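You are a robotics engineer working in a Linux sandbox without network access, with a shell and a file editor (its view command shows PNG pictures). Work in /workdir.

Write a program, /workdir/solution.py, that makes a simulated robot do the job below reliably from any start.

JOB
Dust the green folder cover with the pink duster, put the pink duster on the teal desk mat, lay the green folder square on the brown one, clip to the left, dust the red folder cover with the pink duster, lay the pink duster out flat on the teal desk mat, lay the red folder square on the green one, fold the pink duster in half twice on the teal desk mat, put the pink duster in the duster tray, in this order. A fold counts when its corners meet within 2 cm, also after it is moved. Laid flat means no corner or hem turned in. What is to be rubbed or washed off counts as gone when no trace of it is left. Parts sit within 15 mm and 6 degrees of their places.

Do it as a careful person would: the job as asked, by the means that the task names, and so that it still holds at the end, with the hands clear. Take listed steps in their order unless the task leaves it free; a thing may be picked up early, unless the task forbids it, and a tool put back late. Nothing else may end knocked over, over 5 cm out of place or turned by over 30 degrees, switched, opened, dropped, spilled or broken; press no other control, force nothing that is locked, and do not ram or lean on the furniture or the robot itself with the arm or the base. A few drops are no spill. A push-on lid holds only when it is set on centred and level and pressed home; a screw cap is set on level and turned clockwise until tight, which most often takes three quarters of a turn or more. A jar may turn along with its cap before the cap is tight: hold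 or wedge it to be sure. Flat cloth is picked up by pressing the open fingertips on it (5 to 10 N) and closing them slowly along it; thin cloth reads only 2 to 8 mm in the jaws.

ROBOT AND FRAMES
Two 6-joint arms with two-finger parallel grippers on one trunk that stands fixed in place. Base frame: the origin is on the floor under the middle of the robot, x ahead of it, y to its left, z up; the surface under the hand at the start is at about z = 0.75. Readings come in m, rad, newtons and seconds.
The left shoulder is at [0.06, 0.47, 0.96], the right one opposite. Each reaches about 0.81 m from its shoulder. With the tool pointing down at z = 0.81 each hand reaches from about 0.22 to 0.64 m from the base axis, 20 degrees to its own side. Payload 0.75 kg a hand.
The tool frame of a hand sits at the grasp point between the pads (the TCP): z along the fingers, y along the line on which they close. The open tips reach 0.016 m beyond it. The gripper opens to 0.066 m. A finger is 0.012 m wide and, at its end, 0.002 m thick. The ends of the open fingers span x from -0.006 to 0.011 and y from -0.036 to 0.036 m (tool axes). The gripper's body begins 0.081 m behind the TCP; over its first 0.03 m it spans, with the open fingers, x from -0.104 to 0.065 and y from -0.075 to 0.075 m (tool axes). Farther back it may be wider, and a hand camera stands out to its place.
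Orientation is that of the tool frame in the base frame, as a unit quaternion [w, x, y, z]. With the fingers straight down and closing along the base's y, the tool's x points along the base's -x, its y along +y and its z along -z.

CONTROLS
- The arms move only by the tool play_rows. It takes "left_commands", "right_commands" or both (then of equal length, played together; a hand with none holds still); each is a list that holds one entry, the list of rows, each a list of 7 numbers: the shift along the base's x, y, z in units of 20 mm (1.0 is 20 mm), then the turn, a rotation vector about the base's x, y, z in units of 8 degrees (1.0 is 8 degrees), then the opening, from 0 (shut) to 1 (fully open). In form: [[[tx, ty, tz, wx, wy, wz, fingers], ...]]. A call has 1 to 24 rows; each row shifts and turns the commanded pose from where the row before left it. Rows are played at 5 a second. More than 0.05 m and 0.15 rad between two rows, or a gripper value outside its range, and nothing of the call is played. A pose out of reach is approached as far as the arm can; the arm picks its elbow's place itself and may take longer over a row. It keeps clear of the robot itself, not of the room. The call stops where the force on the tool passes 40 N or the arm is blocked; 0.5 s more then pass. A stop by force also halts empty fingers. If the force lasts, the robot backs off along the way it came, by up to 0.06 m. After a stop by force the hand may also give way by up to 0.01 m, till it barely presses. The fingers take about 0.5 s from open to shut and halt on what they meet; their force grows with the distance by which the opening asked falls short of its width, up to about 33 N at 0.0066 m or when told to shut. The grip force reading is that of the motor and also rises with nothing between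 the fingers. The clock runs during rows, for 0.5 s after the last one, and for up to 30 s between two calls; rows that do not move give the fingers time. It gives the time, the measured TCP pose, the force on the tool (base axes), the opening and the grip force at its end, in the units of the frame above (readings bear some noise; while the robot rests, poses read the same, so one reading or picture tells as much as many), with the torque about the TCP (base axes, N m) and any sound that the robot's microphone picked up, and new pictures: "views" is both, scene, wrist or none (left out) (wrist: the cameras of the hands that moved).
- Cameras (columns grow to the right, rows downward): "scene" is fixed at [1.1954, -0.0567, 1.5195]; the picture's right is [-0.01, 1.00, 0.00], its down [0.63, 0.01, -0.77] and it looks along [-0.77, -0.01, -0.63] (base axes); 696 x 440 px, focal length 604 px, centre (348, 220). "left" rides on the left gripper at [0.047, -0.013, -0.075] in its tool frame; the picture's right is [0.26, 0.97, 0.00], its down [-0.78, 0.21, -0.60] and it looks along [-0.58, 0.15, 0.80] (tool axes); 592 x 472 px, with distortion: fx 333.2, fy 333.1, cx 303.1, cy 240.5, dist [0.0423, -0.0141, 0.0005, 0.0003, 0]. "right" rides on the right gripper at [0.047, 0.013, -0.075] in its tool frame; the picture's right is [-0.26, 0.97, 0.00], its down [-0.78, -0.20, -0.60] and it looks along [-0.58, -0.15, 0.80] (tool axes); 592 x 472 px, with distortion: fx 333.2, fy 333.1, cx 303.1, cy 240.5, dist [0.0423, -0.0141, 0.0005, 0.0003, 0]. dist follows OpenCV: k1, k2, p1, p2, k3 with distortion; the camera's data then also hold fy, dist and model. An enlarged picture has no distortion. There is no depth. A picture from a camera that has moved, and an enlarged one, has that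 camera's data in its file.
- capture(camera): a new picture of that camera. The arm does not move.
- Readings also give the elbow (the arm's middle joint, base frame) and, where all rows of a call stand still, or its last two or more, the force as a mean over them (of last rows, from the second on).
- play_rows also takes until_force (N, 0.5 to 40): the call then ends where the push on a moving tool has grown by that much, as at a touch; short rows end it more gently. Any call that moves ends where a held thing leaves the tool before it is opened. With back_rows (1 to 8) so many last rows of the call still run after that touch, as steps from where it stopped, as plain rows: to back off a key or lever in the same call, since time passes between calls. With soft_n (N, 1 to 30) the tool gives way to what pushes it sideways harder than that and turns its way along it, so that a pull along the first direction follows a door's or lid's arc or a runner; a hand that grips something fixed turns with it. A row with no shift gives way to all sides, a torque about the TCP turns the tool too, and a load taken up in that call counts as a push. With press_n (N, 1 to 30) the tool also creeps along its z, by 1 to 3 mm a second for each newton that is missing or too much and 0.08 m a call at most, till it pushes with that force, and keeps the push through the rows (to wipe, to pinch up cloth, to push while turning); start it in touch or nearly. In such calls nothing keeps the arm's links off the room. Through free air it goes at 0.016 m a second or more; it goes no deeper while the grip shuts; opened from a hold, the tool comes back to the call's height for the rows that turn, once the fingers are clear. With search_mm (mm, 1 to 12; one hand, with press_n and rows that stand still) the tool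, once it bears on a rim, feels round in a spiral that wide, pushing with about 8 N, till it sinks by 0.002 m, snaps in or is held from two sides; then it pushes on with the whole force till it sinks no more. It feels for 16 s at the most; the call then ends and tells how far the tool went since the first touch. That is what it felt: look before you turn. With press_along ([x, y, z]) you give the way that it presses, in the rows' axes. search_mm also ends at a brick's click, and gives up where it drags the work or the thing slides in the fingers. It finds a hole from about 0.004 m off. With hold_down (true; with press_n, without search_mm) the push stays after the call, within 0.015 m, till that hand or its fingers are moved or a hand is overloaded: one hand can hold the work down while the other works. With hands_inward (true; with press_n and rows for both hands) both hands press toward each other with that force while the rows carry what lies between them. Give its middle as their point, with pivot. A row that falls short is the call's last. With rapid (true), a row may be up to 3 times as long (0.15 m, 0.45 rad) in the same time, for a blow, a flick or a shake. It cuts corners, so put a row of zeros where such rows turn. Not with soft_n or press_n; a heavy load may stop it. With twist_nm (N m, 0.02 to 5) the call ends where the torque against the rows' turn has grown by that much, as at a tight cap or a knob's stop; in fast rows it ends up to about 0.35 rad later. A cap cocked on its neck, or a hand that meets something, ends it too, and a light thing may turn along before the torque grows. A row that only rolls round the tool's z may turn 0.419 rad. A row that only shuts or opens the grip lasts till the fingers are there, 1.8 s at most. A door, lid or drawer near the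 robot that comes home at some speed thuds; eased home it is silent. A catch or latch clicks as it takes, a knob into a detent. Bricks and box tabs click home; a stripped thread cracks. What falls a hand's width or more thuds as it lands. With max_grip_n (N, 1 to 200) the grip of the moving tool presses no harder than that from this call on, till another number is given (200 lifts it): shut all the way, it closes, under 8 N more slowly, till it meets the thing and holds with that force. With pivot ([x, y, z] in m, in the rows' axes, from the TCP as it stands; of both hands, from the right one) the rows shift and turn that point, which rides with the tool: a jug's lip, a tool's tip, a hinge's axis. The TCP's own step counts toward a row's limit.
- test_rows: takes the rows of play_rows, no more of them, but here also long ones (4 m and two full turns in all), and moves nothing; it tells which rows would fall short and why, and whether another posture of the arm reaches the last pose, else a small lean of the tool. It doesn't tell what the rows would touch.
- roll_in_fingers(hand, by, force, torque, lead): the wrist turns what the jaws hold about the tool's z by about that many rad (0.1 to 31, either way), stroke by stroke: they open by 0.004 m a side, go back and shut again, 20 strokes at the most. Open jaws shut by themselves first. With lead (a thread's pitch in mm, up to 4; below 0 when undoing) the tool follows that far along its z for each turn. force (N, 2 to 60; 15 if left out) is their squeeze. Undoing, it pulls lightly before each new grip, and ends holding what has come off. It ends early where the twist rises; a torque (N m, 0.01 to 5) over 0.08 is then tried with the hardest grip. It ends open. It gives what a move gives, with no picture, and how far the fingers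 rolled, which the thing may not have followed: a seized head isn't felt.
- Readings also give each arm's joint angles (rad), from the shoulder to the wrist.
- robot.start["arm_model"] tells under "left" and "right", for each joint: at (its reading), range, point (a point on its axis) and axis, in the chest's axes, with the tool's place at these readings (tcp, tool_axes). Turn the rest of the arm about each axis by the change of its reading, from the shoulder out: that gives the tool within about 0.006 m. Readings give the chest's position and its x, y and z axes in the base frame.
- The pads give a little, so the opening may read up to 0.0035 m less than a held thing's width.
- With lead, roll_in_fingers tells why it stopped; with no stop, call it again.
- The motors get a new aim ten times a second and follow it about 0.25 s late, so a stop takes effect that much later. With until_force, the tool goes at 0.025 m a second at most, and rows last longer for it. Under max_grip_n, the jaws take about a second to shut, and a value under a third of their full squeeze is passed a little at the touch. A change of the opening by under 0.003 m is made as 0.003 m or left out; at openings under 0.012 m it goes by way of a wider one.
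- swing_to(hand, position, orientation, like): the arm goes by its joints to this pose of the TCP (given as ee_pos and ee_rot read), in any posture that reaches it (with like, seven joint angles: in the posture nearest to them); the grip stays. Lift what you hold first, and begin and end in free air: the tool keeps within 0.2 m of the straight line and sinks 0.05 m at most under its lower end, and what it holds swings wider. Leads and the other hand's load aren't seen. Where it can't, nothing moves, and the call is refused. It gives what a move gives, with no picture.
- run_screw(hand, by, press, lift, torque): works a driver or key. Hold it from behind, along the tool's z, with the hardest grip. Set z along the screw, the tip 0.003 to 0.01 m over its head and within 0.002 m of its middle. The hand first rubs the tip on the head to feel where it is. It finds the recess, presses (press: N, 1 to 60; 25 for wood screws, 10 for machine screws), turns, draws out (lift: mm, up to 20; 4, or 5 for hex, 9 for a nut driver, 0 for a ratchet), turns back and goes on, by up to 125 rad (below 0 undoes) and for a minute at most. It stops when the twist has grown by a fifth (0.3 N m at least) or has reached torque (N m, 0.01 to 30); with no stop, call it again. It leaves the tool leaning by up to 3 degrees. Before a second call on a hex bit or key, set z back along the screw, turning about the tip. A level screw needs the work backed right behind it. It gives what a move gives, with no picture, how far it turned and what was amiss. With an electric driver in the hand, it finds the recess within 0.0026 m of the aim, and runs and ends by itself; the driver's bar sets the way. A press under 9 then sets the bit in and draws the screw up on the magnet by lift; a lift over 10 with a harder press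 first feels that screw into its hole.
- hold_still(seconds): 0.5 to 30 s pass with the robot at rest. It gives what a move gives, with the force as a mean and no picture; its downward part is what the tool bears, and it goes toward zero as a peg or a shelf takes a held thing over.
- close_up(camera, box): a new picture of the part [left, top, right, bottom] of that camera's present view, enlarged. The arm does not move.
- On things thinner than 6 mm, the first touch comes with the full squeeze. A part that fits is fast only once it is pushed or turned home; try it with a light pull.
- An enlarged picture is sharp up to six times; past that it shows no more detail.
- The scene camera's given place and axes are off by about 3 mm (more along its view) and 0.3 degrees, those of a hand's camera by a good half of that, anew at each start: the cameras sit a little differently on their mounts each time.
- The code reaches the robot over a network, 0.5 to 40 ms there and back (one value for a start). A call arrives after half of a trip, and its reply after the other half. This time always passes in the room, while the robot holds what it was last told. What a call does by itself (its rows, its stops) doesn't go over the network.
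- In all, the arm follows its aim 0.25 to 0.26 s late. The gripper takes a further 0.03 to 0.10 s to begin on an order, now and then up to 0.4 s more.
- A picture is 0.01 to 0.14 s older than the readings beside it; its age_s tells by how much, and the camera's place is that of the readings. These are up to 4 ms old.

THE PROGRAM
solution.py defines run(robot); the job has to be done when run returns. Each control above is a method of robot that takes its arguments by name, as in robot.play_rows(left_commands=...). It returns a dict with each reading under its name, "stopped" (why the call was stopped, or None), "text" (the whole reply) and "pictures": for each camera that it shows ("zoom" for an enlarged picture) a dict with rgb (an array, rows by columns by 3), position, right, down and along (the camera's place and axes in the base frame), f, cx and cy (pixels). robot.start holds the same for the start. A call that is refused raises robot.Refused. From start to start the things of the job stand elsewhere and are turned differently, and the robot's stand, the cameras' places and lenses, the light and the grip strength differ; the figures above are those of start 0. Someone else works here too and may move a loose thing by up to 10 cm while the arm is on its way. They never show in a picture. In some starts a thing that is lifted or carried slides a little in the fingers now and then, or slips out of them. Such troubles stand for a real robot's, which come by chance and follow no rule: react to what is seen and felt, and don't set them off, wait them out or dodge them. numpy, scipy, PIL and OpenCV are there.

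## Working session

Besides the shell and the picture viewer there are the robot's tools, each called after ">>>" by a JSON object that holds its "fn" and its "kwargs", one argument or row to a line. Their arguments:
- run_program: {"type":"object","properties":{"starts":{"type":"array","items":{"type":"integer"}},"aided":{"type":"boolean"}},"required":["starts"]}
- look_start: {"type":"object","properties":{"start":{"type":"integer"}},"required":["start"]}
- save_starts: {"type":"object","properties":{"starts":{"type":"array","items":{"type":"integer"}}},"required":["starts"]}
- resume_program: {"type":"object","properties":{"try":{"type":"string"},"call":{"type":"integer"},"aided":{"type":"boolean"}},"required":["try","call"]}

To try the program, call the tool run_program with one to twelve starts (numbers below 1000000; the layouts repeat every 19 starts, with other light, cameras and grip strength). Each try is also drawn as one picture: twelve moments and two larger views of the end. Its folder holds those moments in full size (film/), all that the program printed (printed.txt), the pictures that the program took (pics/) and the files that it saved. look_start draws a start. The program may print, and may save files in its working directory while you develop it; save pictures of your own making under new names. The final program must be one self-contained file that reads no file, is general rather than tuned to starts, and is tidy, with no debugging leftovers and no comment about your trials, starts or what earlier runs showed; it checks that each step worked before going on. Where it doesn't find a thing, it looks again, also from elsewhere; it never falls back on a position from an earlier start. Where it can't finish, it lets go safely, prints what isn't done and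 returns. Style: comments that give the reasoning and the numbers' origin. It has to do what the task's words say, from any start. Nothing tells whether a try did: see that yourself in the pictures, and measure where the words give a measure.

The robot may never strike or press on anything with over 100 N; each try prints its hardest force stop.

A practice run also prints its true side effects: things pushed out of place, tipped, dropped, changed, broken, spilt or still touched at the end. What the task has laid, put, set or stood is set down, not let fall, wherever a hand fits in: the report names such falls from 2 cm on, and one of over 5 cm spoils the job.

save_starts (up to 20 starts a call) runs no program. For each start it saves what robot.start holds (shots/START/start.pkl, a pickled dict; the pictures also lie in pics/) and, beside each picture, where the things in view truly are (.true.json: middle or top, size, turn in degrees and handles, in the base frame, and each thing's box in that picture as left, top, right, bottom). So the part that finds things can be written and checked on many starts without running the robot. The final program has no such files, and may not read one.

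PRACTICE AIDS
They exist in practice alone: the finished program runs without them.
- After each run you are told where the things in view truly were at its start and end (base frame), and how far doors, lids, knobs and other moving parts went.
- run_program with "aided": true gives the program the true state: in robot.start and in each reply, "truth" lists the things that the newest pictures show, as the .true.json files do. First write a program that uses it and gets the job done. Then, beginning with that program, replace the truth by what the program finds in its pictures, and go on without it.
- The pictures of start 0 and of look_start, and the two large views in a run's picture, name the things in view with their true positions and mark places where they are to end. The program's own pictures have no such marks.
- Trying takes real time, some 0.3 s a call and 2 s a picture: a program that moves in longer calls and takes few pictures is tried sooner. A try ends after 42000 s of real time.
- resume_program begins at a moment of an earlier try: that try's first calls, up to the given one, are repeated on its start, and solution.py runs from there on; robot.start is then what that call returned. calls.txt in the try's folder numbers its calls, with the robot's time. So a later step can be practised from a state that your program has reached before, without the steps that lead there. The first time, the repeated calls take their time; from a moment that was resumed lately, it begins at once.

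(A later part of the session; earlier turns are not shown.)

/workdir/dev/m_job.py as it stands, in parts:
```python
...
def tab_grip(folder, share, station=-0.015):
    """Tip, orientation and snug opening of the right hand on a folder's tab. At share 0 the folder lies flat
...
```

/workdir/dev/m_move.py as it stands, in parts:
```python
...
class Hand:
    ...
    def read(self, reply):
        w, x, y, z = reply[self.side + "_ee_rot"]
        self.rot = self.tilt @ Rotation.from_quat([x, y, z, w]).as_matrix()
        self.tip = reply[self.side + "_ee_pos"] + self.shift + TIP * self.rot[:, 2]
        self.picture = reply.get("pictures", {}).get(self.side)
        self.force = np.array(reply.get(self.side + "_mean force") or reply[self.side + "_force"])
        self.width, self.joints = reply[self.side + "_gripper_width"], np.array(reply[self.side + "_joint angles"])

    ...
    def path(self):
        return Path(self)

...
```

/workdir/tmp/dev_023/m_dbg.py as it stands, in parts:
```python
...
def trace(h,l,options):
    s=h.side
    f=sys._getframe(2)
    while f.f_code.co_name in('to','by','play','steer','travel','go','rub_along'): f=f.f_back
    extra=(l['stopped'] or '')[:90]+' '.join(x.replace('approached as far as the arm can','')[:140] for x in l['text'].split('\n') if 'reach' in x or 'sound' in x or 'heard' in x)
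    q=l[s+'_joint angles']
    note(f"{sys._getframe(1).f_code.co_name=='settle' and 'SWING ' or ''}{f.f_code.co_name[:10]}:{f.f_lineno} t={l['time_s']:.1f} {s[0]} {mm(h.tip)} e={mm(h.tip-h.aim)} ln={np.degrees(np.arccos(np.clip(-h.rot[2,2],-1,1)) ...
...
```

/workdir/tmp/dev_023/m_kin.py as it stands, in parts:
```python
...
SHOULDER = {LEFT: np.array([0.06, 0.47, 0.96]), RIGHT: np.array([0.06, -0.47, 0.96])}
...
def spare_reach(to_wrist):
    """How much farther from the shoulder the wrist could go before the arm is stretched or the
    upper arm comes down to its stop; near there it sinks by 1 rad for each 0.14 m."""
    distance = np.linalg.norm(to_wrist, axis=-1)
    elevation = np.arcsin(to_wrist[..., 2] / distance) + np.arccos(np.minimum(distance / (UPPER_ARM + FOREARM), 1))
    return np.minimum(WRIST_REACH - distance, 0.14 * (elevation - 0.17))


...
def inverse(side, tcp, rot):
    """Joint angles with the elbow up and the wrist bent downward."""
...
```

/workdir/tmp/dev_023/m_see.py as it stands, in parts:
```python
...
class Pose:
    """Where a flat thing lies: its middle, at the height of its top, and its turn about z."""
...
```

```bash
cd /workdir && python dev/foldsum.py 024 fold1,inspect,wall,in1,in,end '# gap seen'
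```

```text
7012 None yaw 19
  fold1    L top-bot  -3 -18 R top-bot  -3 -11
  inspect  c1   3  -6 c0  -5   0 c3  -2   6 gap 13 z 5 11 19  c2  -2  11
     # gap seen 19
  wall     c1   8 -11 c0   1  -3 c3   4   3 gap 15 z 2 10 16 
  in1      c1   5 -10 c0   1   3 c3   4   6 gap 16 z 4 10 17  c2  73 369
  in       c1   8  -9 c0   2   5 c3   5  12 gap 21 z 1 9 17 
  end      c1   9  -9 c0   2   5 c3   4  13 gap 23 z 2 10 18 
7013 None yaw 18
  fold1    L top-bot  -1 -14 R top-bot  -1 -10
  inspect  c1   1  -3 c0   6   0 c3   5   9 gap 13 z 5 12 19  c2  -5   9
     # gap seen 16
  wall     c1   3  -5 c0   8   0 c3   6   9 gap 14 z 4 11 17 
  in1      c1   4  -5 c0  10  -1 c3  11   4 gap 12 z 9 12 15  c2  87 354
  in       c1   3  -1 c0   9   6 c3   9  15 gap 17 z 5 12 18 
  end      c1   3  -2 c0   8   6 c3   7  15 gap 17 z 5 12 18 
7015 None yaw 3
  fold1    L top-bot  -2 -16 R top-bot  -1 -13
  inspect  c1   4  -3 c0   3  -6 c3   1   9 gap 15 z 4 12 19  c2   0   6
     # gap seen 12
  wall     c1   4  -5 c0   3  -9 c3   6   4 gap 13 z 3 10 17 
  in1      c1   3  -3 c0   6  -4 c3   9   6 gap 11 z 4 21 21  c2  10 254
  in       c1   4  -3 c0   7  -7 c3  11   7 gap 15 z 4 12 17 
  end      c1   4  -3 c0   7  -7 c3  10   8 gap 15 z 4 12 17 
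7018 None yaw 18
  fold1    L top-bot  -3 -17 R top-bot   0 -15
  inspect  c1   1 -10 c0  -2 -11 c3   3  -2 gap 11 z 5 12 20  c2   0  14
     # gap seen 10
  wall     c1   4 -11 c0   0 -15 c3   2  -8 gap 15 z 3 9 16 
  in1      c1   2 -14 c0  -2 -16 c3   0 -12 gap 16 z 2 10 18  c2 101 352
  in       c1   7 -12 c0   5 -16 c3   7  -4 gap 17 z 3 11 18 
  end      c1   7 -12 c0   4 -16 c3   5  -4 gap 16 z 3 11 18 
7019 None yaw 19
  fold1    L top-bot  -5 -12 R top-bot  -2 -11
  inspect  c1   2  -5 c0  -2  -8 c3   3   5 gap 14 z 5 12 21  c2   0   9
     # gap seen 10
  wall     c1   3  -9 c0  -1 -13 c3   0  -4 gap 13 z 3 8 16 
  in1      c1   3  -4 c0   0  -4 c3   4   4 gap  9 z 14 27 28  c2  61 347
  in       c1   4  -4 c0   1  -8 c3   2   5 gap 13 z 4 13 21 
  end      c1   3  -3 c0   1  -8 c3   1   6 gap 14 z 4 13 20 
7021 None yaw 4
  fold1    L top-bot  -2 -15 R top-bot  -3 -10
  inspect  c1   0  -6 c0  -3  -5 c3   1   0 gap  6 z 4 13 21  c2   1   8
     # gap seen 11
  wall     c1   2 -11 c0  -2 -10 c3   0  -7 gap 11 z 3 11 17 
  in1      c1   4  -3 c0   1   0 c3   5   0 gap  5 z 22 27 34  c2   0 268
  in       c1   3 -10 c0   0  -7 c3   5   0 gap 10 z 3 13 19 
  end      c1   3 -10 c0   0  -7 c3   4   0 gap 10 z 3 13 19 
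7022 None yaw 19
  fold1    L top-bot  -1 -13 R top-bot  -1 -11
  inspect  c1   2  -5 c0   1  -4 c3   7   7 gap 13 z 4 13 21  c2   8  27
     # gap seen 10
  wall     c1   5  -7 c0   2  -7 c3   6   3 gap 11 z 2 10 17 
  in1      c1   4  -4 c0   1   0 c3   6   9 gap 13 z 5 13 18  c2 162 353
  in       c1   4  -2 c0   2  -1 c3   4  11 gap 13 z 6 14 20 
  end      c1   4  -2 c0   2   0 c3   3  13 gap 15 z 5 13 19 
7023 None yaw 16
  fold1    L top-bot -10 -17 R top-bot   0 -12
  inspect  c1   1  -3 c0   0  -1 c3   8   6 gap 12 z 5 14 22  c2   1   5
     # gap seen 11
  wall     c1   1  -4 c0   1  -2 c3   7   6 gap 12 z 5 12 18 
  in1      c1   3  -4 c0   5  -1 c3  10   5 gap 11 z 12 17 19  c2  91 358
  in       c1   2  -2 c0   4   1 c3   7  12 gap 15 z 5 14 21 
  end      c1   2  -2 c0   3   2 c3   6  13 gap 16 z 5 14 21 
7024 None yaw 20
  fold1    L top-bot  -7 -10 R top-bot  -3 -11
  inspect  c1  -1  -7 c0  -4  -5 c3   1   5 gap 12 z 4 12 21  c2   0   4
     # gap seen 15
  wall     c1   2 -10 c0  -1  -8 c3   1   2 gap 12 z 3 10 17 
  in1      c1  -1  -7 c0  -2  -6 c3   2   2 gap 10 z 4 14 20  c2  76 371
  in       c1   3  -7 c0   1  -5 c3   4   6 gap 13 z 4 13 20 
  end      c1   3  -7 c0   1  -5 c3   3   6 gap 13 z 4 12 20 
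7025 None yaw 1
  fold1    L top-bot  -5 -10 R top-bot  -7  -9
  inspect  c1  -5  -6 c0  -5 -11 c3  -2  -3 gap 12 z 3 10 20  c2   6   5
     # gap seen 19
  wall     c1  -4  -9 c0  -4 -16 c3   1 -13 gap 16 z 2 7 15 
  in1      c1  -1  -1 c0   0  -7 c3   7  -3 gap  8 z 26 37 44  c2   1 253
  in       c1  -1  -8 c0  -1 -17 c3   4  -8 gap 17 z 4 11 22 
  end      c1  -1  -8 c0  -1 -17 c3   4  -8 gap 17 z 4 10 21 
7028 None yaw 16
  fold1    L top-bot  -5 -12 R top-bot  -1 -11
  inspect  c1   1 -10 c0   6 -11 c3  12  -5 gap 13 z 3 12 21  c2  -4  14
     # gap seen 12
  wall     c1   2 -10 c0   5 -12 c3  11  -6 gap 13 z 3 10 20 
  in1      c1   2  -5 c0   4 -10 c3  11  -8 gap 14 z 22 31 36  c2  78 374
  in       c1   2  -8 c0   5 -11 c3  14  -2 gap 14 z 3 12 21 
  end      c1   2  -8 c0   6 -11 c3  14  -2 gap 14 z 3 12 21 
7029 None yaw 19
  fold1    L top-bot  -7 -13 R top-bot  -5 -13
  inspect  c1  -2 -11 c0  -4 -14 c3   1  -3 gap 15 z 3 11 21  c2   2  12
     # gap seen 14
  wall     c1   3 -13 c0   2 -16 c3   5  -7 gap 16 z 2 9 16 
  in1      c1   1  -9 c0   2  -9 c3   6  -5 gap  9 z 12 25 28  c2 108 368
  in       c1   3  -9 c0   4 -12 c3   4   1 gap 13 z 3 12 19 
  end      c1   4  -9 c0   4 -12 c3   2   2 gap 14 z 3 12 19 
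```

```bash
cd /workdir && ls -l --time-style=full-iso runs/024_start7012/ | awk '{print $7,$9}' | sort | sed -n '2p;$p'; ls -l --time-style=full-iso runs/024_*/film.png | awk '{print $7}' | tr '\n' ' '; echo; grep -n "find.*teal\|### \|Failed\|moved? teal" runs/024_start7022/trace.txt | cut -c1-120; cat tmp/f3.py
```

```text
00:00:00.000000000 calls.txt
06:13:03.609566570 film
00:00:00.000000000 00:00:00.000000000 00:00:00.000000000 00:00:00.000000000 00:00:00.000000000 00:00:00.000000000 00:00:00.000000000 00:00:00.000000000 00:00:00.000000000 00:00:00.000000000 00:00:00.000000000 00:00:00.000000000 
1:### clear the view
4:### find the desk mat
5:## find from_scene teal [477 -88 754] -0.0 1.0
6:### cal
13:### lay the green folder on the brown one
119:### lay the red folder on the green one
248:### put the tray back in its place
267:### fold the duster twice
271:## find from_scene teal [475 -109 754] 1.7 0.99
276:# moved? teal [0 0 0] 0.99
311:## find from_scene teal [475 -109 754] 1.7 0.99
316:# moved? teal [0 0 0] 0.99
405:### put the duster in the tray
import re,glob,sys,numpy as np
def arr(s): return np.array([[int(x) for x in r.split()] for r in re.findall(r'\[([-\d ]+)\]',s)],float)
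rows=[]
for run in sys.argv[1:]:
  for f in sorted(glob.glob(f'runs/{run}_*/trace.txt')):
    t=open(f).read(); a=re.findall(r'across \[\s*(\S+)\s+(\S+)\s*\] corner \[(.*)\]',t)
    if not a or '## end [[' not in t: continue
    c=np.array(a[-1][:2],float); yaw=np.degrees(np.arctan2(-c[0],c[1]))
    s=t[t.rindex('### put the duster in the tray'):]
    ty=float((re.findall(r'## \w+ .*tray\[.*?\](-?\d+)/',t) or [0])[-1]); ty=(ty+90)%180-90
    st={k:arr(re.findall(r'## %s (\[\[.*\]\])'%k,s)[-1]) for k in('spine','lifted','wall','end')}
    R=lambda y:np.array([[np.cos(np.radians(y)),np.sin(np.radians(y))],[-np.sin(np.radians(y)),np.cos(np.radians(y))]])
    rel=lambda o,y:(R(y)@((o[0]+o[3]-o[1]-o[2])[:2]/2))
    tips=[arr(m)[0] for m in re.findall(r'(?:pinch|into_tray):\d+ t=\S+ l (\[.*?\])',s)]
    p0=arr(re.findall(r'pinch:\d+ t=\S+ l (\[.*?\])',s)[-1])[0]; p1=tips[-1]
    d=p1-p0; head=np.degrees(np.arctan2(-d[0],d[1]))
    ln=re.findall(r'pinch:\d+ t=\S+ l .*? ln=(\d+)',s)[-1]
    a0,a1,a2,a3=rel(st['spine'],yaw),rel(st['lifted'],yaw),rel(st['wall'],(yaw+ty)/2),rel(st['end'],ty)
    print(f[5:8],f[14:18],f'yaw {yaw:3.0f} tray {ty:3.0f} head {head:3.0f} ln {ln}',*['%4.0f%4.0f |'%tuple(v) for v in(a0,a1-a0,a2-a0,a3-a0)])
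    rows.append([yaw,ty,head,*a0,*(a3-a0)])
r=np.array(rows)
for name,A in dict(rot=[r[:,1]-r[:,0]],both=[r[:,1]-r[:,0],r[:,2]-r[:,1]],x0=[r[:,1]-r[:,0],r[:,2]-r[:,1],r[:,3]]).items():
    A=np.array([np.ones(len(r)),*A]).T; k=np.linalg.lstsq(A,r[:,5],rcond=None)[0]; print(name,k.round(2),(A@k-r[:,5]).std().round(1),r[:,5].std().round(1))
```

```bash
cd /workdir && for s in 7012 7022; do echo == $s; grep "^## square\|^# protrudes\|^## slid\|^## lowered\|^## tray\|^## raised" runs/024_start$s/trace.txt | cut -c1-140; done; for f in runs/024_*/trace.txt; do echo -n "${f:14:4}:$(grep -c '^## square' $f)/$(grep -c '^## slid' $f) "; done
```

```text
== 7012
## slid green[452 233 806]5/0 red f[443 299 792]3/0 tray[444 284 767]3/0
## slid green[454 226 806]6/0 red f[443 299 792]3/0 tray[444 284 767]3/0
## raised green[452 241 841]6/18 red f[443 299 792]3/0 tray[444 284 767]3/0
## lowered green[484 -476 785]4/0 brown[480 -425 771]1/0 grey [480 -425 757]0/0
## square green[484 -476 785]4/0 brown[480 -425 771]1/0
# protrudes 0 [-0.  1.  0.]
## square green[488 -426 785]0/0 brown[480 -425 771]1/0
# protrudes 0 [-0.  1.  0.]
## square green[473 -420 785]-1/0 brown[480 -425 771]1/0
# protrudes 0 [-0.  1.  0.]
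## square green[476 -427 785]0/0 brown[480 -425 771]1/0
# protrudes 0 [-0.  1.  0.]
## slid red f[449 277 792]4/0 tray[448 266 767]3/0
## slid red f[458 239 792]5/0 tray[451 259 767]3/0
## slid red f[460 235 792]5/0 tray[451 259 767]3/0
## raised red f[455 248 825]5/16 tray[449 266 767]2/0
## lowered green[476 -427 785]0/0 red f[479 -483 799]4/0 brown[480 -425 771]1/0 grey [480 -425 757]0/0
## square green[476 -427 785]0/0 red f[479 -483 799]4/0 brown[480 -425 771]1/0 grey [480 -425 757]0/0
# protrudes 0 [-0.  1.  0.]
## square green[476 -426 785]0/0 red f[485 -428 799]0/0 brown[480 -425 771]1/0 grey [480 -425 757]0/0
# protrudes 0 [-0.  1.  0.]
## square green[476 -426 785]0/0 red f[471 -423 799]-2/0 brown[480 -425 771]1/0 grey [480 -425 757]0/0
# protrudes 0 [-0.  1.  0.]
## square green[476 -426 785]0/0 red f[473 -427 799]0/0 brown[480 -425 771]1/0
# protrudes 0 [-0.  1.  0.]
## tray tray[449 266 767]2/0
== 7022
## slid green[512 201 806]1/0 red f[504 285 792]-1/0 tray[504 269 767]-1/0
## raised green[514 213 837]2/15 red f[504 285 792]-1/0 tray[504 269 767]-1/0
## lowered green[479 -486 785]5/0 brown[480 -425 771]1/0 grey [480 -425 757]0/0
## square green[479 -486 785]5/0
# protrudes 0 [-0.  1.  0.]
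## square green[483 -440 785]2/0
# protrudes 0 [-0.  1.  0.]
## square green[484 -434 785]2/0
# protrudes 0 [-0.  1.  0.]
## square green[483 -432 785]2/0
# protrudes 0 [-0.  1.  0.]
## square green[484 -426 785]1/0
# protrudes 0 [-0.  1.  0.]
## slid red f[509 241 792]1/0 tray[507 237 767]1/0
## slid red f[518 198 792]2/0 tray[508 237 767]0/0
## raised red f[505 223 818]1/13 tray[505 244 767]-1/0
## lowered green[484 -426 785]1/0 red f[480 -476 799]5/0 brown[480 -425 771]1/0 grey [480 -425 757]0/0
## square green[484 -426 785]1/0 red f[480 -476 799]5/0
# protrudes 0 [-0.  1.  0.]
## square green[484 -426 785]1/0 red f[482 -439 799]3/0
# protrudes 0 [-0.  1.  0.]
## square green[484 -425 785]1/0 red f[482 -435 799]3/0
# protrudes 0 [-0.  1.  0.]
## square green[484 -425 785]1/0 red f[483 -432 799]2/0
# protrudes 0 [-0.  1.  0.]
## square green[484 -425 785]1/0 red f[484 -424 799]2/0
# protrudes 0 [-0.  1.  0.]
## tray tray[505 243 767]-1/0
## tray tray[503 264 767]0/0
7012:8/5 7013:4/3 7015:6/4 7018:7/3 7019:5/2 7021:4/2 7022:10/3 7023:4/5 7024:8/3 7025:6/2 7028:7/3 7029:7/3 
```

```bash
cd /workdir && sed -n '128,182p' runs/024_start7022/trace.txt | cut -c1-125; echo; sed -n '311,404p' runs/024_start7022/trace.txt | cut -c1-115 | grep -v "^## [a-z0-9]* \[\[\|^# off\|park"
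```

```text
feel_down:284 t=140.2 l [502 330 799] e=[-1 2 10] ln=0 F=[-1 0 14] w=66.1 g=0  
push:1445 t=142.2 l [498 430 826] e=[-5 0 -7] ln=1 F=[10 -2 -3] w=66.1 g=0  
push:1446 t=143.1 l [505 429 818] e=[-3 -2 3] ln=1 F=[1 -1 3] w=66.1 g=0  
push:1447 t=144.3 l [502 427 795] e=[-3 3 2] ln=0 F=[-1 1 2] w=66.1 g=0  
push:1449 t=145.2 l [500 412 792] e=[-6 3 0] ln=0 F=[-7 1 2] w=66.1 g=0  
push:1452 t=146.4 l [502 364 793] e=[-7 6 0] ln=0 F=[-7 4 3] w=66.1 g=0  
push:1453 t=147.1 l [503 360 794] e=[-6 9 0] ln=0 F=[-8 5 3] w=66.1 g=0  
push:1454 t=148.9 l [502 380 901] e=[-7 -1 -12] ln=1 F=[1 -1 -5] w=66.1 g=0  
## slid red f[509 241 792]1/0 tray[507 237 767]1/0
park:703 t=151.7 l [161 219 1022] e=[1 -1 2] ln=1 F=[2 -6 2] w=66.1 g=0  
park:703 t=151.7 r [160 -220 1027] e=[0 0 7] ln=2 F=[3 5 2] w=66.1 g=0  
## find from_scene red [507 241 799] 1.2 0.97
push_spine:1480 t=156.1 l [447 390 998] e=[-6 1 -1] ln=2 F=[-8 1 -2] w=66.1 g=0  
push_spine:1480 t=156.1 r [464 69 800] e=[-6 -7 -2] ln=56 F=[-7 -7 6] w=66.1 g=0  
# moved? red [0 0 0] 0.86
push_spine:1484 t=157.4 r [470 100 789] e=[-5 -8 -3] ln=55 F=[-10 -10 4] w=66.1 g=0  
push_spine:1485 t=158.7 r [472 125 784] e=[-2 -10 -6] ln=57 F=[-10 -13 5] w=66.1 g=0  
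push:1439 t=160.7 l [505 291 837] e=[-1 4 3] ln=2 F=[2 -1 4] w=66.1 g=0  
push:1440 t=161.6 l [504 286 815] e=[-2 3 3] ln=0 F=[2 0 2] w=66.1 g=0  
push:1441 t=162.7 l [506 285 803] e=[-2 1 2] ln=0 F=[1 -1 2] w=66.1 g=0  
feel_down:284 t=163.4 l [505 286 800] e=[-2 1 3] ln=0 F=[1 -1 3] w=66.1 g=0  
feel_down:284 t=164.2 l [506 286 800] e=[-2 1 6] ln=1 F=[0 0 9] w=66.1 g=0  
push:1445 t=166.1 l [498 387 827] e=[-5 0 -6] ln=1 F=[9 -2 -3] w=66.1 g=0  
push:1446 t=167.1 l [506 386 817] e=[-3 -2 3] ln=1 F=[0 -1 3] w=66.1 g=0  
push:1447 t=168.2 l [504 383 796] e=[-3 3 3] ln=0 F=[-1 1 2] w=66.1 g=0  
push:1449 t=169.1 l [500 369 790] e=[-7 4 0] ln=1 F=[-8 3 2] w=66.1 g=0  
push:1452 t=170.1 l [507 331 792] e=[-5 13 -2] ln=1 F=[-8 6 4] w=66.1 g=0  
push:1453 t=171.0 l [506 316 794] e=[-4 11 -1] ln=0 F=[-8 5 2] w=66.1 g=0  
push:1454 t=172.8 l [503 335 903] e=[-6 0 -12] ln=1 F=[0 0 -4] w=66.1 g=0  
## slid red f[518 198 792]2/0 tray[508 237 767]0/0
push_spine:1489 t=174.6 r [462 59 790] e=[-14 5 -8] ln=57 F=[7 10 -4] w=65.4 g=0  
park:703 t=179.5 l [159 222 1023] e=[-1 2 3] ln=1 F=[3 -5 2] w=66.1 g=0  
park:703 t=179.5 r [158 -221 1027] e=[-2 -1 7] ln=2 F=[4 6 2] w=66.1 g=0  
## find from_scene red [515 197 799] 2.6 0.97
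## find from_scene green [483 -425 792] 1.4 0.78
pick:1534 t=183.1 r [492 21 910] e=[-7 -4 -1] ln=56 F=[-9 -7 1] w=63.1 g=0  
# moved? red [0 0 0] 0.8
# bearings 164 [7 -1 3] [ 0.6  1.1 -0.4]
pick:1538 t=184.4 r [498 20 846] e=[-1 -5 5] ln=57 F=[3 0 3] w=60.0 g=0  
# bearings 158 [-9 1 -3] [-1.2 -1.2  0.2]
pick:1540 t=185.8 r [499 61 808] e=[-5 -6 -3] ln=55 F=[-11 -10 4] w=60.0 g=0  
pick:1541 t=187.2 r [507 99 789] e=[-5 -6 -4] ln=58 F=[-10 -10 6] w=60.0 g=0  
pick:1542 t=188.4 r [533 110 806] e=[18 -12 23] ln=73 F=[3 -3 12] w=60.0 g=0 q4=2.5 
## tab red f[518 199 792]2/0 tray[508 237 767]-1/0
pick:1549 t=192.6 r [500 130 842] e=[2 -10 -15] ln=71 F=[-3 -5 0] w=14.4 g=26  
## raised red f[505 223 818]1/13 tray[505 244 767]-1/0
pick:1555 t=193.8 r [489 123 873] e=[-9 -2 -40] ln=69 F=[12 14 -12] w=13.7 g=25  
carry_over:1559 t=199.0 r [473 -556 947] e=[-5 -1 0] ln=72 F=[-8 6 -3] w=14.1 g=25  
## carried green[484 -426 785]1/0 red f[476 -469 898]7/25 brown[480 -425 771]1/0 grey [480 -425 757]0/0
# moved? green [0 -2 0] 0.39
put:1568 t=200.3 r [476 -558 911] e=[-5 -3 4] ln=71 F=[-8 4 0] w=13.7 g=25  
put:1570 t=202.1 r [479 -556 877] e=[-4 -4 10] ln=72 F=[0 -3 3] w=14.4 g=26  
put:1577 t=204.0 r [480 -564 807] e=[-3 -2 10] ln=58 F=[2 -2 2] w=65.7 g=0  
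feel_down:284 t=204.7 r [479 -563 800] e=[-4 -2 9] ln=57 F=[0 -1 3] w=65.7 g=0  
feel_down:284 t=205.5 r [478 -562 793] e=[-5 -1 8] ln=57 F=[-2 0 4] w=65.7 g=0  

## find from_scene teal [475 -109 754] 1.7 0.99
# err scene [-4 -21] [-5 -23] [-3 -20] [-3 -18]
hover:887 t=329.2 l [345 18 874] e=[-4 1 7] ln=8 F=[0 -1 3] w=66.1 g=0  
hover:887 t=329.2 r [348 -246 875] e=[-4 -2 7] ln=7 F=[0 2 4] w=66.1 g=0  
# moved? teal [0 0 0] 0.99
# cal left 88 [0 0 0] [-0.1  0.  -0.1]
# cal right 95 [0 0 0] [-0.1 -0.  -0. ]
# err wrist [-2 -23] [-2 -22]
pinch:893 t=330.6 l [346 16 814] e=[-5 1 6] ln=8 F=[0 -1 2] w=31.5 g=0  
pinch:893 t=330.6 r [351 -245 815] e=[-4 -2 8] ln=7 F=[0 2 3] w=31.9 g=0  
pinch:895 t=331.9 l [352 15 778] e=[-3 2 5] ln=9 F=[1 -1 2] w=31.5 g=0  
pinch:895 t=331.9 r [357 -245 779] e=[-3 -4 7] ln=9 F=[2 0 2] w=31.9 g=0  
pinch:896 t=333.1 l [352 16 760] e=[-2 3 5] ln=9 F=[0 -1 3] w=31.5 g=0  
pinch:896 t=333.1 r [355 -244 764] e=[-2 -5 11] ln=9 F=[-2 -3 14] w=32.3 g=1  
pinch:901 t=337.2 l [351 14 758] e=[-4 1 3] ln=9 F=[-2 2 9] w=6.8 g=20  
pinch:901 t=337.2 r [360 -240 765] e=[3 -1 12] ln=10 F=[0 -1 8] w=2.7 g=26  
pinch:906 t=338.6 l [352 19 791] e=[-11 5 -13] ln=8 F=[0 -2 -5] w=3.0 g=10  
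pinch:906 t=338.6 r [360 -243 802] e=[-12 -4 -8] ln=8 F=[-1 2 -5] w=2.7 g=26  
first_fold:1171 t=339.8 l [355 17 889] e=[-7 3 -14] ln=8 F=[0 -2 -4] w=3.0 g=9  
first_fold:1171 t=339.8 r [362 -243 899] e=[-10 -3 -10] ln=8 F=[0 1 -4] w=2.7 g=26  
first_fold:1172 t=341.9 l [298 -46 1065] e=[-1 -2 1] ln=18 F=[1 -3 2] w=3.0 g=11  
first_fold:1172 t=341.9 r [385 -290 1060] e=[-1 0 -4] ln=6 F=[7 6 2] w=2.7 g=25  
first_fold:1173 t=345.9 l [519 38 834] e=[-8 0 -2] ln=13 F=[-13 11 1] w=3.0 g=9  
first_fold:1173 t=345.9 r [605 -207 831] e=[-10 1 -5] ln=8 F=[-12 -4 1] w=2.7 g=26  
first_fold:1174 t=348.2 l [361 -17 795] e=[-4 4 -7] ln=8 F=[8 -15 -1] w=3.0 g=10  
first_fold:1174 t=348.2 r [444 -267 796] e=[-9 0 -6] ln=6 F=[7 7 -4] w=2.7 g=26  
# err bottom [-8 -26] [-8 -17]
first_fold:1191 t=350.1 l [321 -47 786] e=[-3 8 0] ln=9 F=[-4 13 2] w=3.0 g=10  
first_fold:1191 t=350.1 r [407 -291 783] e=[-7 3 -3] ln=10 F=[7 6 -5] w=2.7 g=26  
first_fold:1192 t=351.2 l [322 -51 771] e=[0 8 4] ln=9 F=[-6 15 5] w=3.0 g=10  
first_fold:1192 t=351.2 r [407 -291 776] e=[-4 5 7] ln=10 F=[0 4 7] w=2.7 g=26  
let_go:914 t=353.4 l [306 -56 840] e=[-1 9 -17] ln=9 F=[0 0 -4] w=31.5 g=0  
let_go:914 t=353.4 r [384 -306 852] e=[-12 -4 -8] ln=8 F=[0 -1 -4] w=32.3 g=0  
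# err strip [-6 -18] [-3 -29]
second_fol:1219 t=359.6 r [338 -161 889] e=[-5 -4 -6] ln=23 F=[6 6 -2] w=66.1 g=0  
# cal right 97 [-6 -7 -6] [-1.4 -0.4 -1.7]
hover:887 t=362.3 r [319 -25 871] e=[-5 -3 0] ln=15 F=[0 2 2] w=66.1 g=0  
# cal right 88 [-4 12 1] [3.4 0.2 0.5]
# hem 3.3 0.93
pinch:893 t=363.8 r [357 -25 806] e=[-7 -6 -5] ln=16 F=[-8 -12 2] w=42.2 g=0  
pinch:895 t=365.1 r [364 -19 783] e=[-6 -6 -5] ln=17 F=[-8 -14 2] w=42.2 g=0  
pinch:896 t=366.2 r [366 -17 768] e=[-4 -3 -1] ln=17 F=[0 0 2] w=42.2 g=0  
pinch:901 t=369.0 r [368 -32 763] e=[-14 18 -6] ln=16 F=[3 14 8] w=4.2 g=26  
pinch:906 t=370.4 r [366 -52 788] e=[-6 -9 -20] ln=18 F=[4 5 -5] w=4.2 g=26  
second_fol:1236 t=372.4 r [331 52 872] e=[-5 -7 -18] ln=10 F=[-1 -4 -4] w=4.2 g=26  
# err dragged [-7 -11] [1 -3]
lay_over:1257 t=374.9 r [367 -135 836] e=[-6 -4 -12] ln=23 F=[8 6 -4] w=4.2 g=26  
# hem2 17.8 0.97
# hem2 -0.2 0.97
# hem2 0.3 0.94
# err target [0 -28] [-3 -24]
lay_over:1268 t=377.5 r [395 -140 813] e=[-5 -1 -1] ln=24 F=[1 1 3] w=4.2 g=26  
lay_over:1269 t=378.8 r [406 -159 790] e=[-6 -1 -1] ln=23 F=[0 0 4] w=4.2 g=26  
lay_over:1270 t=379.7 r [409 -161 780] e=[-5 -3 1] ln=22 F=[-6 -5 6] w=4.2 g=26  
let_go:914 t=381.9 r [411 -184 864] e=[-10 -3 -15] ln=21 F=[0 -1 -5] w=48.3 g=0  
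top_corner:1279 t=383.5 r [321 -201 863] e=[-4 -6 -7] ln=1 F=[6 4 -3] w=66.1 g=0  
# cal right 86 [1 5 2] [1.7 0.  1.1]
# seen [-2 4] across [-0.329  0.944] corner [350 -226]
# gap seen 10
```

```bash
cd /workdir && grep -H "q4=" runs/02[234]_*/trace.txt | cut -c6-18,29-140 | head -40; cat > tmp/q5.py <<'E'
import sys; sys.path.insert(0,'/workdir')
import numpy as np, solution as S
np.set_printoptions(precision=2,suppress=True)
for name,(x,y,z,yaw) in dict(L11r=(.518,.198,.799,2),L11g=(.512,.201,.813,1),L13r=(.51,.2,.799,0),L1r=(.46,.235,.799,5),L2r=(.47,.24,.799,0),L4r=(.39,.13,.799,-3),L10r=(.39,.084,.799,0),L10g=(.39,.07,.813,0)).items():
    f=S.Pose(x,y,z,np.radians(yaw)); out=[]
    for sk in (8,0,-8):
        S.SKEW=np.radians(sk); o=''
        for share,back in((0,.065),(0,.02),(0,0),(.5,0),(1,0)):
            tip,rot,_=S.tab_grip(f,share); tip=tip-back*rot[:,2]; q=S.inverse('right',tip-.016*rot[:,2],rot)
            o+=f' {q[3]:5.2f}/{q[4]:4.2f}'
        tip,rot,_=S.tab_grip(f,0)
        print(name,sk,o,round(1000*S.spare_reach(tip-(S.TIP+S.HAND)*rot[:,2]-S.SHOULDER['right'])))
E
python tmp/q5.py
```

```text
022_start2030:pick:1490 t=58.4 r [408 170 868] e=[0 -5 -20] ln=69 F=[4 6 -6] w=14.1 g=30 q4=1.7 
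022_start2030:push_spine:1421 t=184.5 r [375 86 800] e=[-1 -10 -2] ln=55 F=[-3 -7 4] w=65.9 g=0 q4=1.7 
022_start3011:pick:1490 t=40.9 r [454 75 866] e=[3 -7 -19] ln=69 F=[7 5 -6] w=14.2 g=20 q4=1.8 
022_start3011:push_spine:1421 t=87.2 r [417 26 804] e=[-1 -5 2] ln=55 F=[-6 -6 5] w=66.1 g=0 q4=1.7 
022_start3011:push_spine:1425 t=88.5 r [416 53 788] e=[-2 -7 0] ln=55 F=[-6 -8 4] w=66.1 g=0 q4=1.7 
022_start3011:push_spine:1430 t=105.5 r [418 5 785] e=[-4 -2 -10] ln=55 F=[7 7 -6] w=66.1 g=0 q4=1.8 
022_start3011:pick:1490 t=122.7 r [443 89 849] e=[4 -7 -18] ln=69 F=[4 3 -5] w=14.6 g=20 q4=2.0 
022_start3011:pick:1496 t=123.8 r [436 80 892] e=[-3 -1 -31] ln=68 F=[9 10 -12] w=14.4 g=19 q4=1.8 
022_start4023:pick:1479 t=33.1 r [384 -36 862] e=[1 -3 6] ln=56 F=[1 1 3] w=60.0 g=0 q4=1.7 
022_start4023:pick:1481 t=34.5 r [386 -2 823] e=[-3 -8 -1] ln=54 F=[-4 -6 4] w=60.0 g=0 q4=1.8 
022_start4023:pick:1482 t=35.9 r [397 39 803] e=[-2 -9 -2] ln=55 F=[-5 -8 4] w=60.0 g=0 q4=1.8 
022_start4023:pick:1483 t=37.0 r [400 56 793] e=[-1 -9 -2] ln=56 F=[-5 -8 4] w=60.0 g=0 q4=1.8 
022_start4023:pick:1490 t=40.4 r [399 71 864] e=[-2 -7 -22] ln=69 F=[5 5 -7] w=14.3 g=17 q4=2.1 
022_start4023:pick:1496 t=41.6 r [396 60 913] e=[-5 -4 -27] ln=68 F=[6 10 -11] w=15.0 g=19 q4=1.9 
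022_start4023:push_spine:1421 t=152.8 r [362 30 792] e=[0 -8 -10] ln=54 F=[-3 -6 4] w=65.8 g=0 q4=2.1 
022_start4023:push_spine:1425 t=154.0 r [363 62 788] e=[1 -9 -12] ln=55 F=[-3 -7 5] w=65.8 g=0 q4=2.1 
022_start4023:push_spine:1426 t=155.3 r [363 89 787] e=[1 -8 -12] ln=56 F=[-4 -8 4] w=65.8 g=0 q4=2.0 
022_start4023:push_spine:1430 t=171.4 r [356 14 788] e=[-4 -3 -19] ln=55 F=[5 7 -7] w=65.8 g=0 q4=2.2 
022_start4023:pick:1479 t=181.4 r [386 -22 838] e=[2 -3 -4] ln=55 F=[2 0 3] w=59.8 g=0 q4=1.9 
022_start4023:pick:1481 t=182.8 r [388 13 810] e=[1 -8 -10] ln=55 F=[-6 -6 3] w=59.8 g=0 q4=1.8 
022_start4023:pick:1482 t=184.1 r [395 54 789] e=[-1 -7 -11] ln=56 F=[-5 -8 4] w=59.8 g=0 q4=1.8 
022_start4023:pick:1483 t=185.0 r [401 70 779] e=[0 -8 -11] ln=55 F=[-6 -8 4] w=59.8 g=0 q4=1.8 
022_start4023:pick:1490 t=188.4 r [399 86 850] e=[-1 -5 -30] ln=68 F=[7 9 -8] w=14.3 g=17 q4=2.0 
022_start4023:pick:1496 t=189.5 r [396 74 898] e=[-4 -2 -38] ln=67 F=[7 11 -11] w=15.0 g=18 q4=1.9 
022_start5001:pick:1479 t=32.8 r [370 -51 864] e=[2 -4 8] ln=56 F=[2 0 3] w=63.0 g=0 q4=1.9 
022_start5001:pick:1481 t=34.2 r [369 -16 824] e=[-3 -9 2] ln=55 F=[-3 -6 4] w=63.0 g=0 q4=2.1 
022_start5001:pick:1482 t=35.5 r [380 28 805] e=[-2 -7 3] ln=55 F=[-5 -6 3] w=63.0 g=0 q4=2.0 
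022_start5001:pick:1483 t=36.5 r [385 40 791] e=[0 -9 0] ln=55 F=[-4 -6 4] w=63.0 g=0 q4=2.0 
022_start5001:pick:1490 t=40.0 r [385 56 868] e=[3 -8 -15] ln=69 F=[6 6 -7] w=13.9 g=25 q4=2.3 
022_start5001:pick:1496 t=41.2 r [379 49 914] e=[-3 -1 -25] ln=68 F=[6 9 -10] w=13.7 g=24 q4=2.1 
022_start5001:push_spine:1421 t=85.5 r [341 8 804] e=[1 -10 2] ln=55 F=[-3 -5 5] w=65.9 g=0 q4=2.5 
022_start5001:push_spine:1425 t=86.9 r [341 44 790] e=[1 -8 1] ln=56 F=[-3 -7 4] w=65.9 g=0 q4=2.5 
022_start5001:push_spine:1426 t=88.0 r [343 66 785] e=[2 -10 -1] ln=55 F=[-3 -8 4] w=65.9 g=0 q4=2.5 
022_start5001:push_spine:1430 t=104.0 r [333 -8 789] e=[-4 -4 -5] ln=54 F=[3 6 -6] w=65.9 g=0 q4=2.5 
022_start5001:pick:1479 t=114.0 r [369 -37 848] e=[4 -2 7] ln=56 F=[1 0 4] w=60.1 g=0 q4=2.2 
022_start5001:pick:1481 t=115.4 r [368 -2 810] e=[0 -7 1] ln=55 F=[-4 -6 3] w=60.1 g=0 q4=2.2 
022_start5001:pick:1482 t=116.7 r [378 37 792] e=[-1 -9 2] ln=55 F=[-4 -7 4] w=60.1 g=0 q4=2.1 
022_start5001:pick:1483 t=117.8 r [384 54 782] e=[2 -9 5] ln=56 F=[-5 -8 6] w=59.8 g=0 q4=2.1 
022_start5001:pick:1490 t=121.2 r [383 69 848] e=[4 -9 -16] ln=69 F=[6 7 -7] w=14.5 g=26 q4=2.4 
022_start5001:pick:1496 t=122.4 r [377 59 897] e=[-2 -4 -23] ln=68 F=[6 10 -10] w=13.7 g=24 q4=2.2 
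L11r 8   1.17/0.64  1.04/0.65  0.95/0.68  1.21/0.66  1.40/0.67 -12
L11r 0   1.05/0.86  0.95/0.90  0.88/0.95  1.08/0.89  1.24/0.88 -37
L11r -8   0.95/1.17  0.94/1.13  0.94/1.10  1.07/1.09  1.20/1.07 -42
L11g 8   1.17/0.61  1.05/0.62  0.96/0.64  1.23/0.62  1.42/0.64 -2
L11g 0   1.06/0.83  0.97/0.85  0.86/0.93  1.12/0.83  1.28/0.83 -31
L11g -8   0.98/1.09  0.92/1.12  0.92/1.09  1.05/1.07  1.18/1.05 -35
L13r 8   1.23/0.57  1.10/0.57  1.01/0.59  1.29/0.59  1.49/0.61 -2
L13r 0   1.11/0.79  1.02/0.79  0.93/0.83  1.17/0.79  1.34/0.79 -21
L13r -8   1.02/1.03  0.92/1.08  0.93/1.06  1.06/1.04  1.19/1.02 -37
L1r 8   1.20/0.59  1.07/0.60  0.97/0.62  1.25/0.61  1.45/0.62 -7
L1r 0   1.08/0.81  0.98/0.83  0.86/0.92  1.13/0.82  1.30/0.82 -37
L1r -8   0.99/1.07  0.93/1.10  0.93/1.07  1.06/1.05  1.19/1.03 -37
L2r 8   1.24/0.49  1.06/0.50  0.94/0.53  1.27/0.50  1.50/0.52 -5
L2r 0   1.12/0.70  0.99/0.72  0.88/0.77  1.16/0.70  1.34/0.70 -23
L2r -8   1.03/0.93  0.90/1.01  0.90/0.98  1.04/0.96  1.17/0.93 -37
L4r 8   2.08/0.48  2.10/0.45  2.09/0.43  2.21/0.54  2.30/0.64 61
L4r 0   1.73/0.60  1.76/0.56  1.76/0.54  1.91/0.64  2.02/0.72 58
L4r -8   1.49/0.75  1.53/0.70  1.54/0.68  1.69/0.76  1.81/0.83 52
L10r 8   1.95/0.60  2.00/0.56  2.02/0.55  2.10/0.66  2.16/0.75 69
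L10r 0   1.64/0.71  1.70/0.67  1.72/0.65  1.83/0.75  1.92/0.84 65
L10r -8   1.43/0.85  1.49/0.80  1.51/0.78  1.63/0.87  1.73/0.95 59
L10g 8   1.90/0.61  1.96/0.57  1.98/0.56  2.06/0.67  2.13/0.76 77
L10g 0   1.60/0.73  1.67/0.68  1.69/0.66  1.80/0.76  1.89/0.85 73
L10g -8   1.40/0.87  1.46/0.82  1.49/0.79  1.60/0.88  1.71/0.96 67
```

```bash
cd /workdir && cat > tmp/q6.py <<'E'
import sys,re,glob; sys.path.insert(0,'/workdir')
import numpy as np, solution as S
for f in sorted(glob.glob(f'runs/{sys.argv[1]}_*/trace.txt')):
    t=open(f).read(); o=f[14:18]
    for name,part in zip(('green','red f'),(t.split('### lay the green')[1].split('### ')[0],t.split('### lay the red')[1].split('### ')[0])):
        L=part.split('\n'); i=[k for k,l in enumerate(L) if l.startswith('## tab')][0]
        m=re.search(name+r'\[(-?\d+) (-?\d+) (\d+)\](-?\d+)',L[i]); x,y,z,yaw=map(float,m.groups())
        f0=re.search(r'## find \w+ '+name.split()[0]+r' \[(\d+) (-?\d+) \d+\] (\S+)',part); f1=re.findall(r'## find \w+ '+name.split()[0]+r' \[(\d+) (-?\d+) \d+\] (\S+)','\n'.join(L[:i]))[-1]
        p=S.Pose(x/1000,y/1000,z/1000+.007,np.radians(yaw)); tip,rot,_=S.tab_grip(p,0)
        sp=round(1000*S.spare_reach(tip-(S.TIP+S.HAND)*rot[:,2]-S.SHOULDER['right']))
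        o+=f" | {name[0]} d=({int(f1[0])-int(f0[1]):3d},{int(f1[1])-int(f0[2]):4d},{float(f1[2])-float(f0[3]):4.1f}) spare {sp:3d} "+' '.join(re.search(r'(e=\[.*?\]) (ln=\d+)',L[i-1]).groups())
    print(o)
E
python tmp/q6.py 024; python tmp/q6.py 023
```

```text
7012 | g d=( 10, -46, 2.1) spare   5 e=[1 -8 -3] ln=55 | r d=( 17, -64, 2.1) spare  -7 e=[1 -5 -13] ln=55
7013 | g d=(  5, -34, 0.1) spare   1 e=[-4 -7 -5] ln=56 | r d=(  8, -69, 0.6) spare   0 e=[3 -9 1] ln=60
7015 | g d=( 10, -34, 3.3) spare  65 e=[-2 -6 1] ln=55 | r d=(  7, -47, 1.5) spare  59 e=[3 -6 5] ln=56
7018 | g d=(  9, -29, 2.3) spare   4 e=[-2 -7 -3] ln=55 | r d=( 15, -58, 3.3) spare  -3 e=[1 -9 0] ln=55
7019 | g d=(  8, -29, 2.5) spare  21 e=[-3 -6 -4] ln=56 | r d=( 11, -43, 1.9) spare  12 e=[1 -8 -2] ln=55
7021 | g d=( -1, -28,-0.1) spare  77 e=[0 -5 1] ln=56 | r d=( -2, -42,-1.9) spare  71 e=[1 -10 4] ln=55
7022 | g d=(  8, -56, 1.3) spare  -2 e=[-2 -3 3] ln=61 | r d=( 14, -87, 3.2) spare -13 e=[18 -12 23] ln=73
7023 | g d=(  6, -68,-0.5) spare  16 e=[0 -7 -3] ln=55 | r d=(  6, -80,-1.0) spare   6 e=[4 -9 1] ln=56
7024 | g d=(  2, -58, 0.5) spare   9 e=[-2 -9 -5] ln=55 | r d=(  4, -84, 0.7) spare   4 e=[-2 -9 -1] ln=56
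7025 | g d=(  4, -31, 0.6) spare  59 e=[-4 -7 -1] ln=55 | r d=(  5, -45, 0.5) spare  51 e=[1 -8 2] ln=56
7028 | g d=(  1, -67,-1.1) spare  16 e=[-4 -7 -2] ln=55 | r d=( -1, -89,-3.2) spare  14 e=[-4 -6 -1] ln=55
7029 | g d=(  9, -43, 3.0) spare  -4 e=[1 -8 -7] ln=55 | r d=( 18, -72, 4.0) spare -16 e=[3 -11 -2] ln=58
6005 | g d=( 11, -37, 2.6) spare  -1 e=[-2 -6 -3] ln=56 | r d=( 13, -56, 1.7) spare  -8 e=[1 -9 -1] ln=58
6006 | g d=(  5, -53, 0.2) spare  12 e=[-1 -8 -2] ln=55 | r d=(  8, -80, 0.4) spare   6 e=[-3 -8 -2] ln=56
6008 | g d=(  6, -30, 3.3) spare  64 e=[-2 -7 0] ln=56 | r d=(  8, -44, 1.1) spare  59 e=[2 -11 2] ln=56
6009 | g d=( -2, -30,-0.7) spare  56 e=[0 -7 3] ln=55 | r d=(  1, -42,-1.1) spare  47 e=[1 -5 1] ln=55
6011 | g d=(  7, -27, 2.7) spare   5 e=[-1 -6 -4] ln=55 | r d=(  9, -47, 1.6) spare  -2 e=[1 -8 -15] ln=55
6013 | g d=(  2, -30,-1.4) spare  44 e=[-3 -6 -2] ln=55 | r d=(  5, -42,-1.2) spare  36 e=[1 -11 1] ln=56
6014 | g d=( -1, -30,-1.5) spare  79 e=[-2 -6 1] ln=55 | r d=( -1, -45,-3.5) spare  73 e=[0 -8 4] ln=55
6016 | g d=(  5, -58,-0.3) spare  11 e=[-2 -7 -1] ln=56 | r d=(  8, -83,-1.0) spare   8 e=[0 -7 -13] ln=55
6017 | g d=(  3, -67, 0.2) spare  13 e=[-1 -6 -2] ln=56 | r d=(  3, -79, 0.2) spare   1 e=[0 -8 0] ln=57
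6019 | g d=(  5, -27, 0.4) spare  27 e=[-3 -7 -1] ln=56 | r d=(  5, -40,-0.2) spare  19 e=[1 -6 1] ln=56
6020 | g d=(  0, -30,-3.7) spare  23 e=[-1 -8 -4] ln=55 | r d=(  0, -42,-4.2) spare  11 e=[0 -7 -5] ln=56
6021 | g d=(  3, -58,-1.2) spare  13 e=[-2 -5 -4] ln=55 | r d=( -1, -91,-2.9) spare  15 e=[-2 -8 -3] ln=55
```

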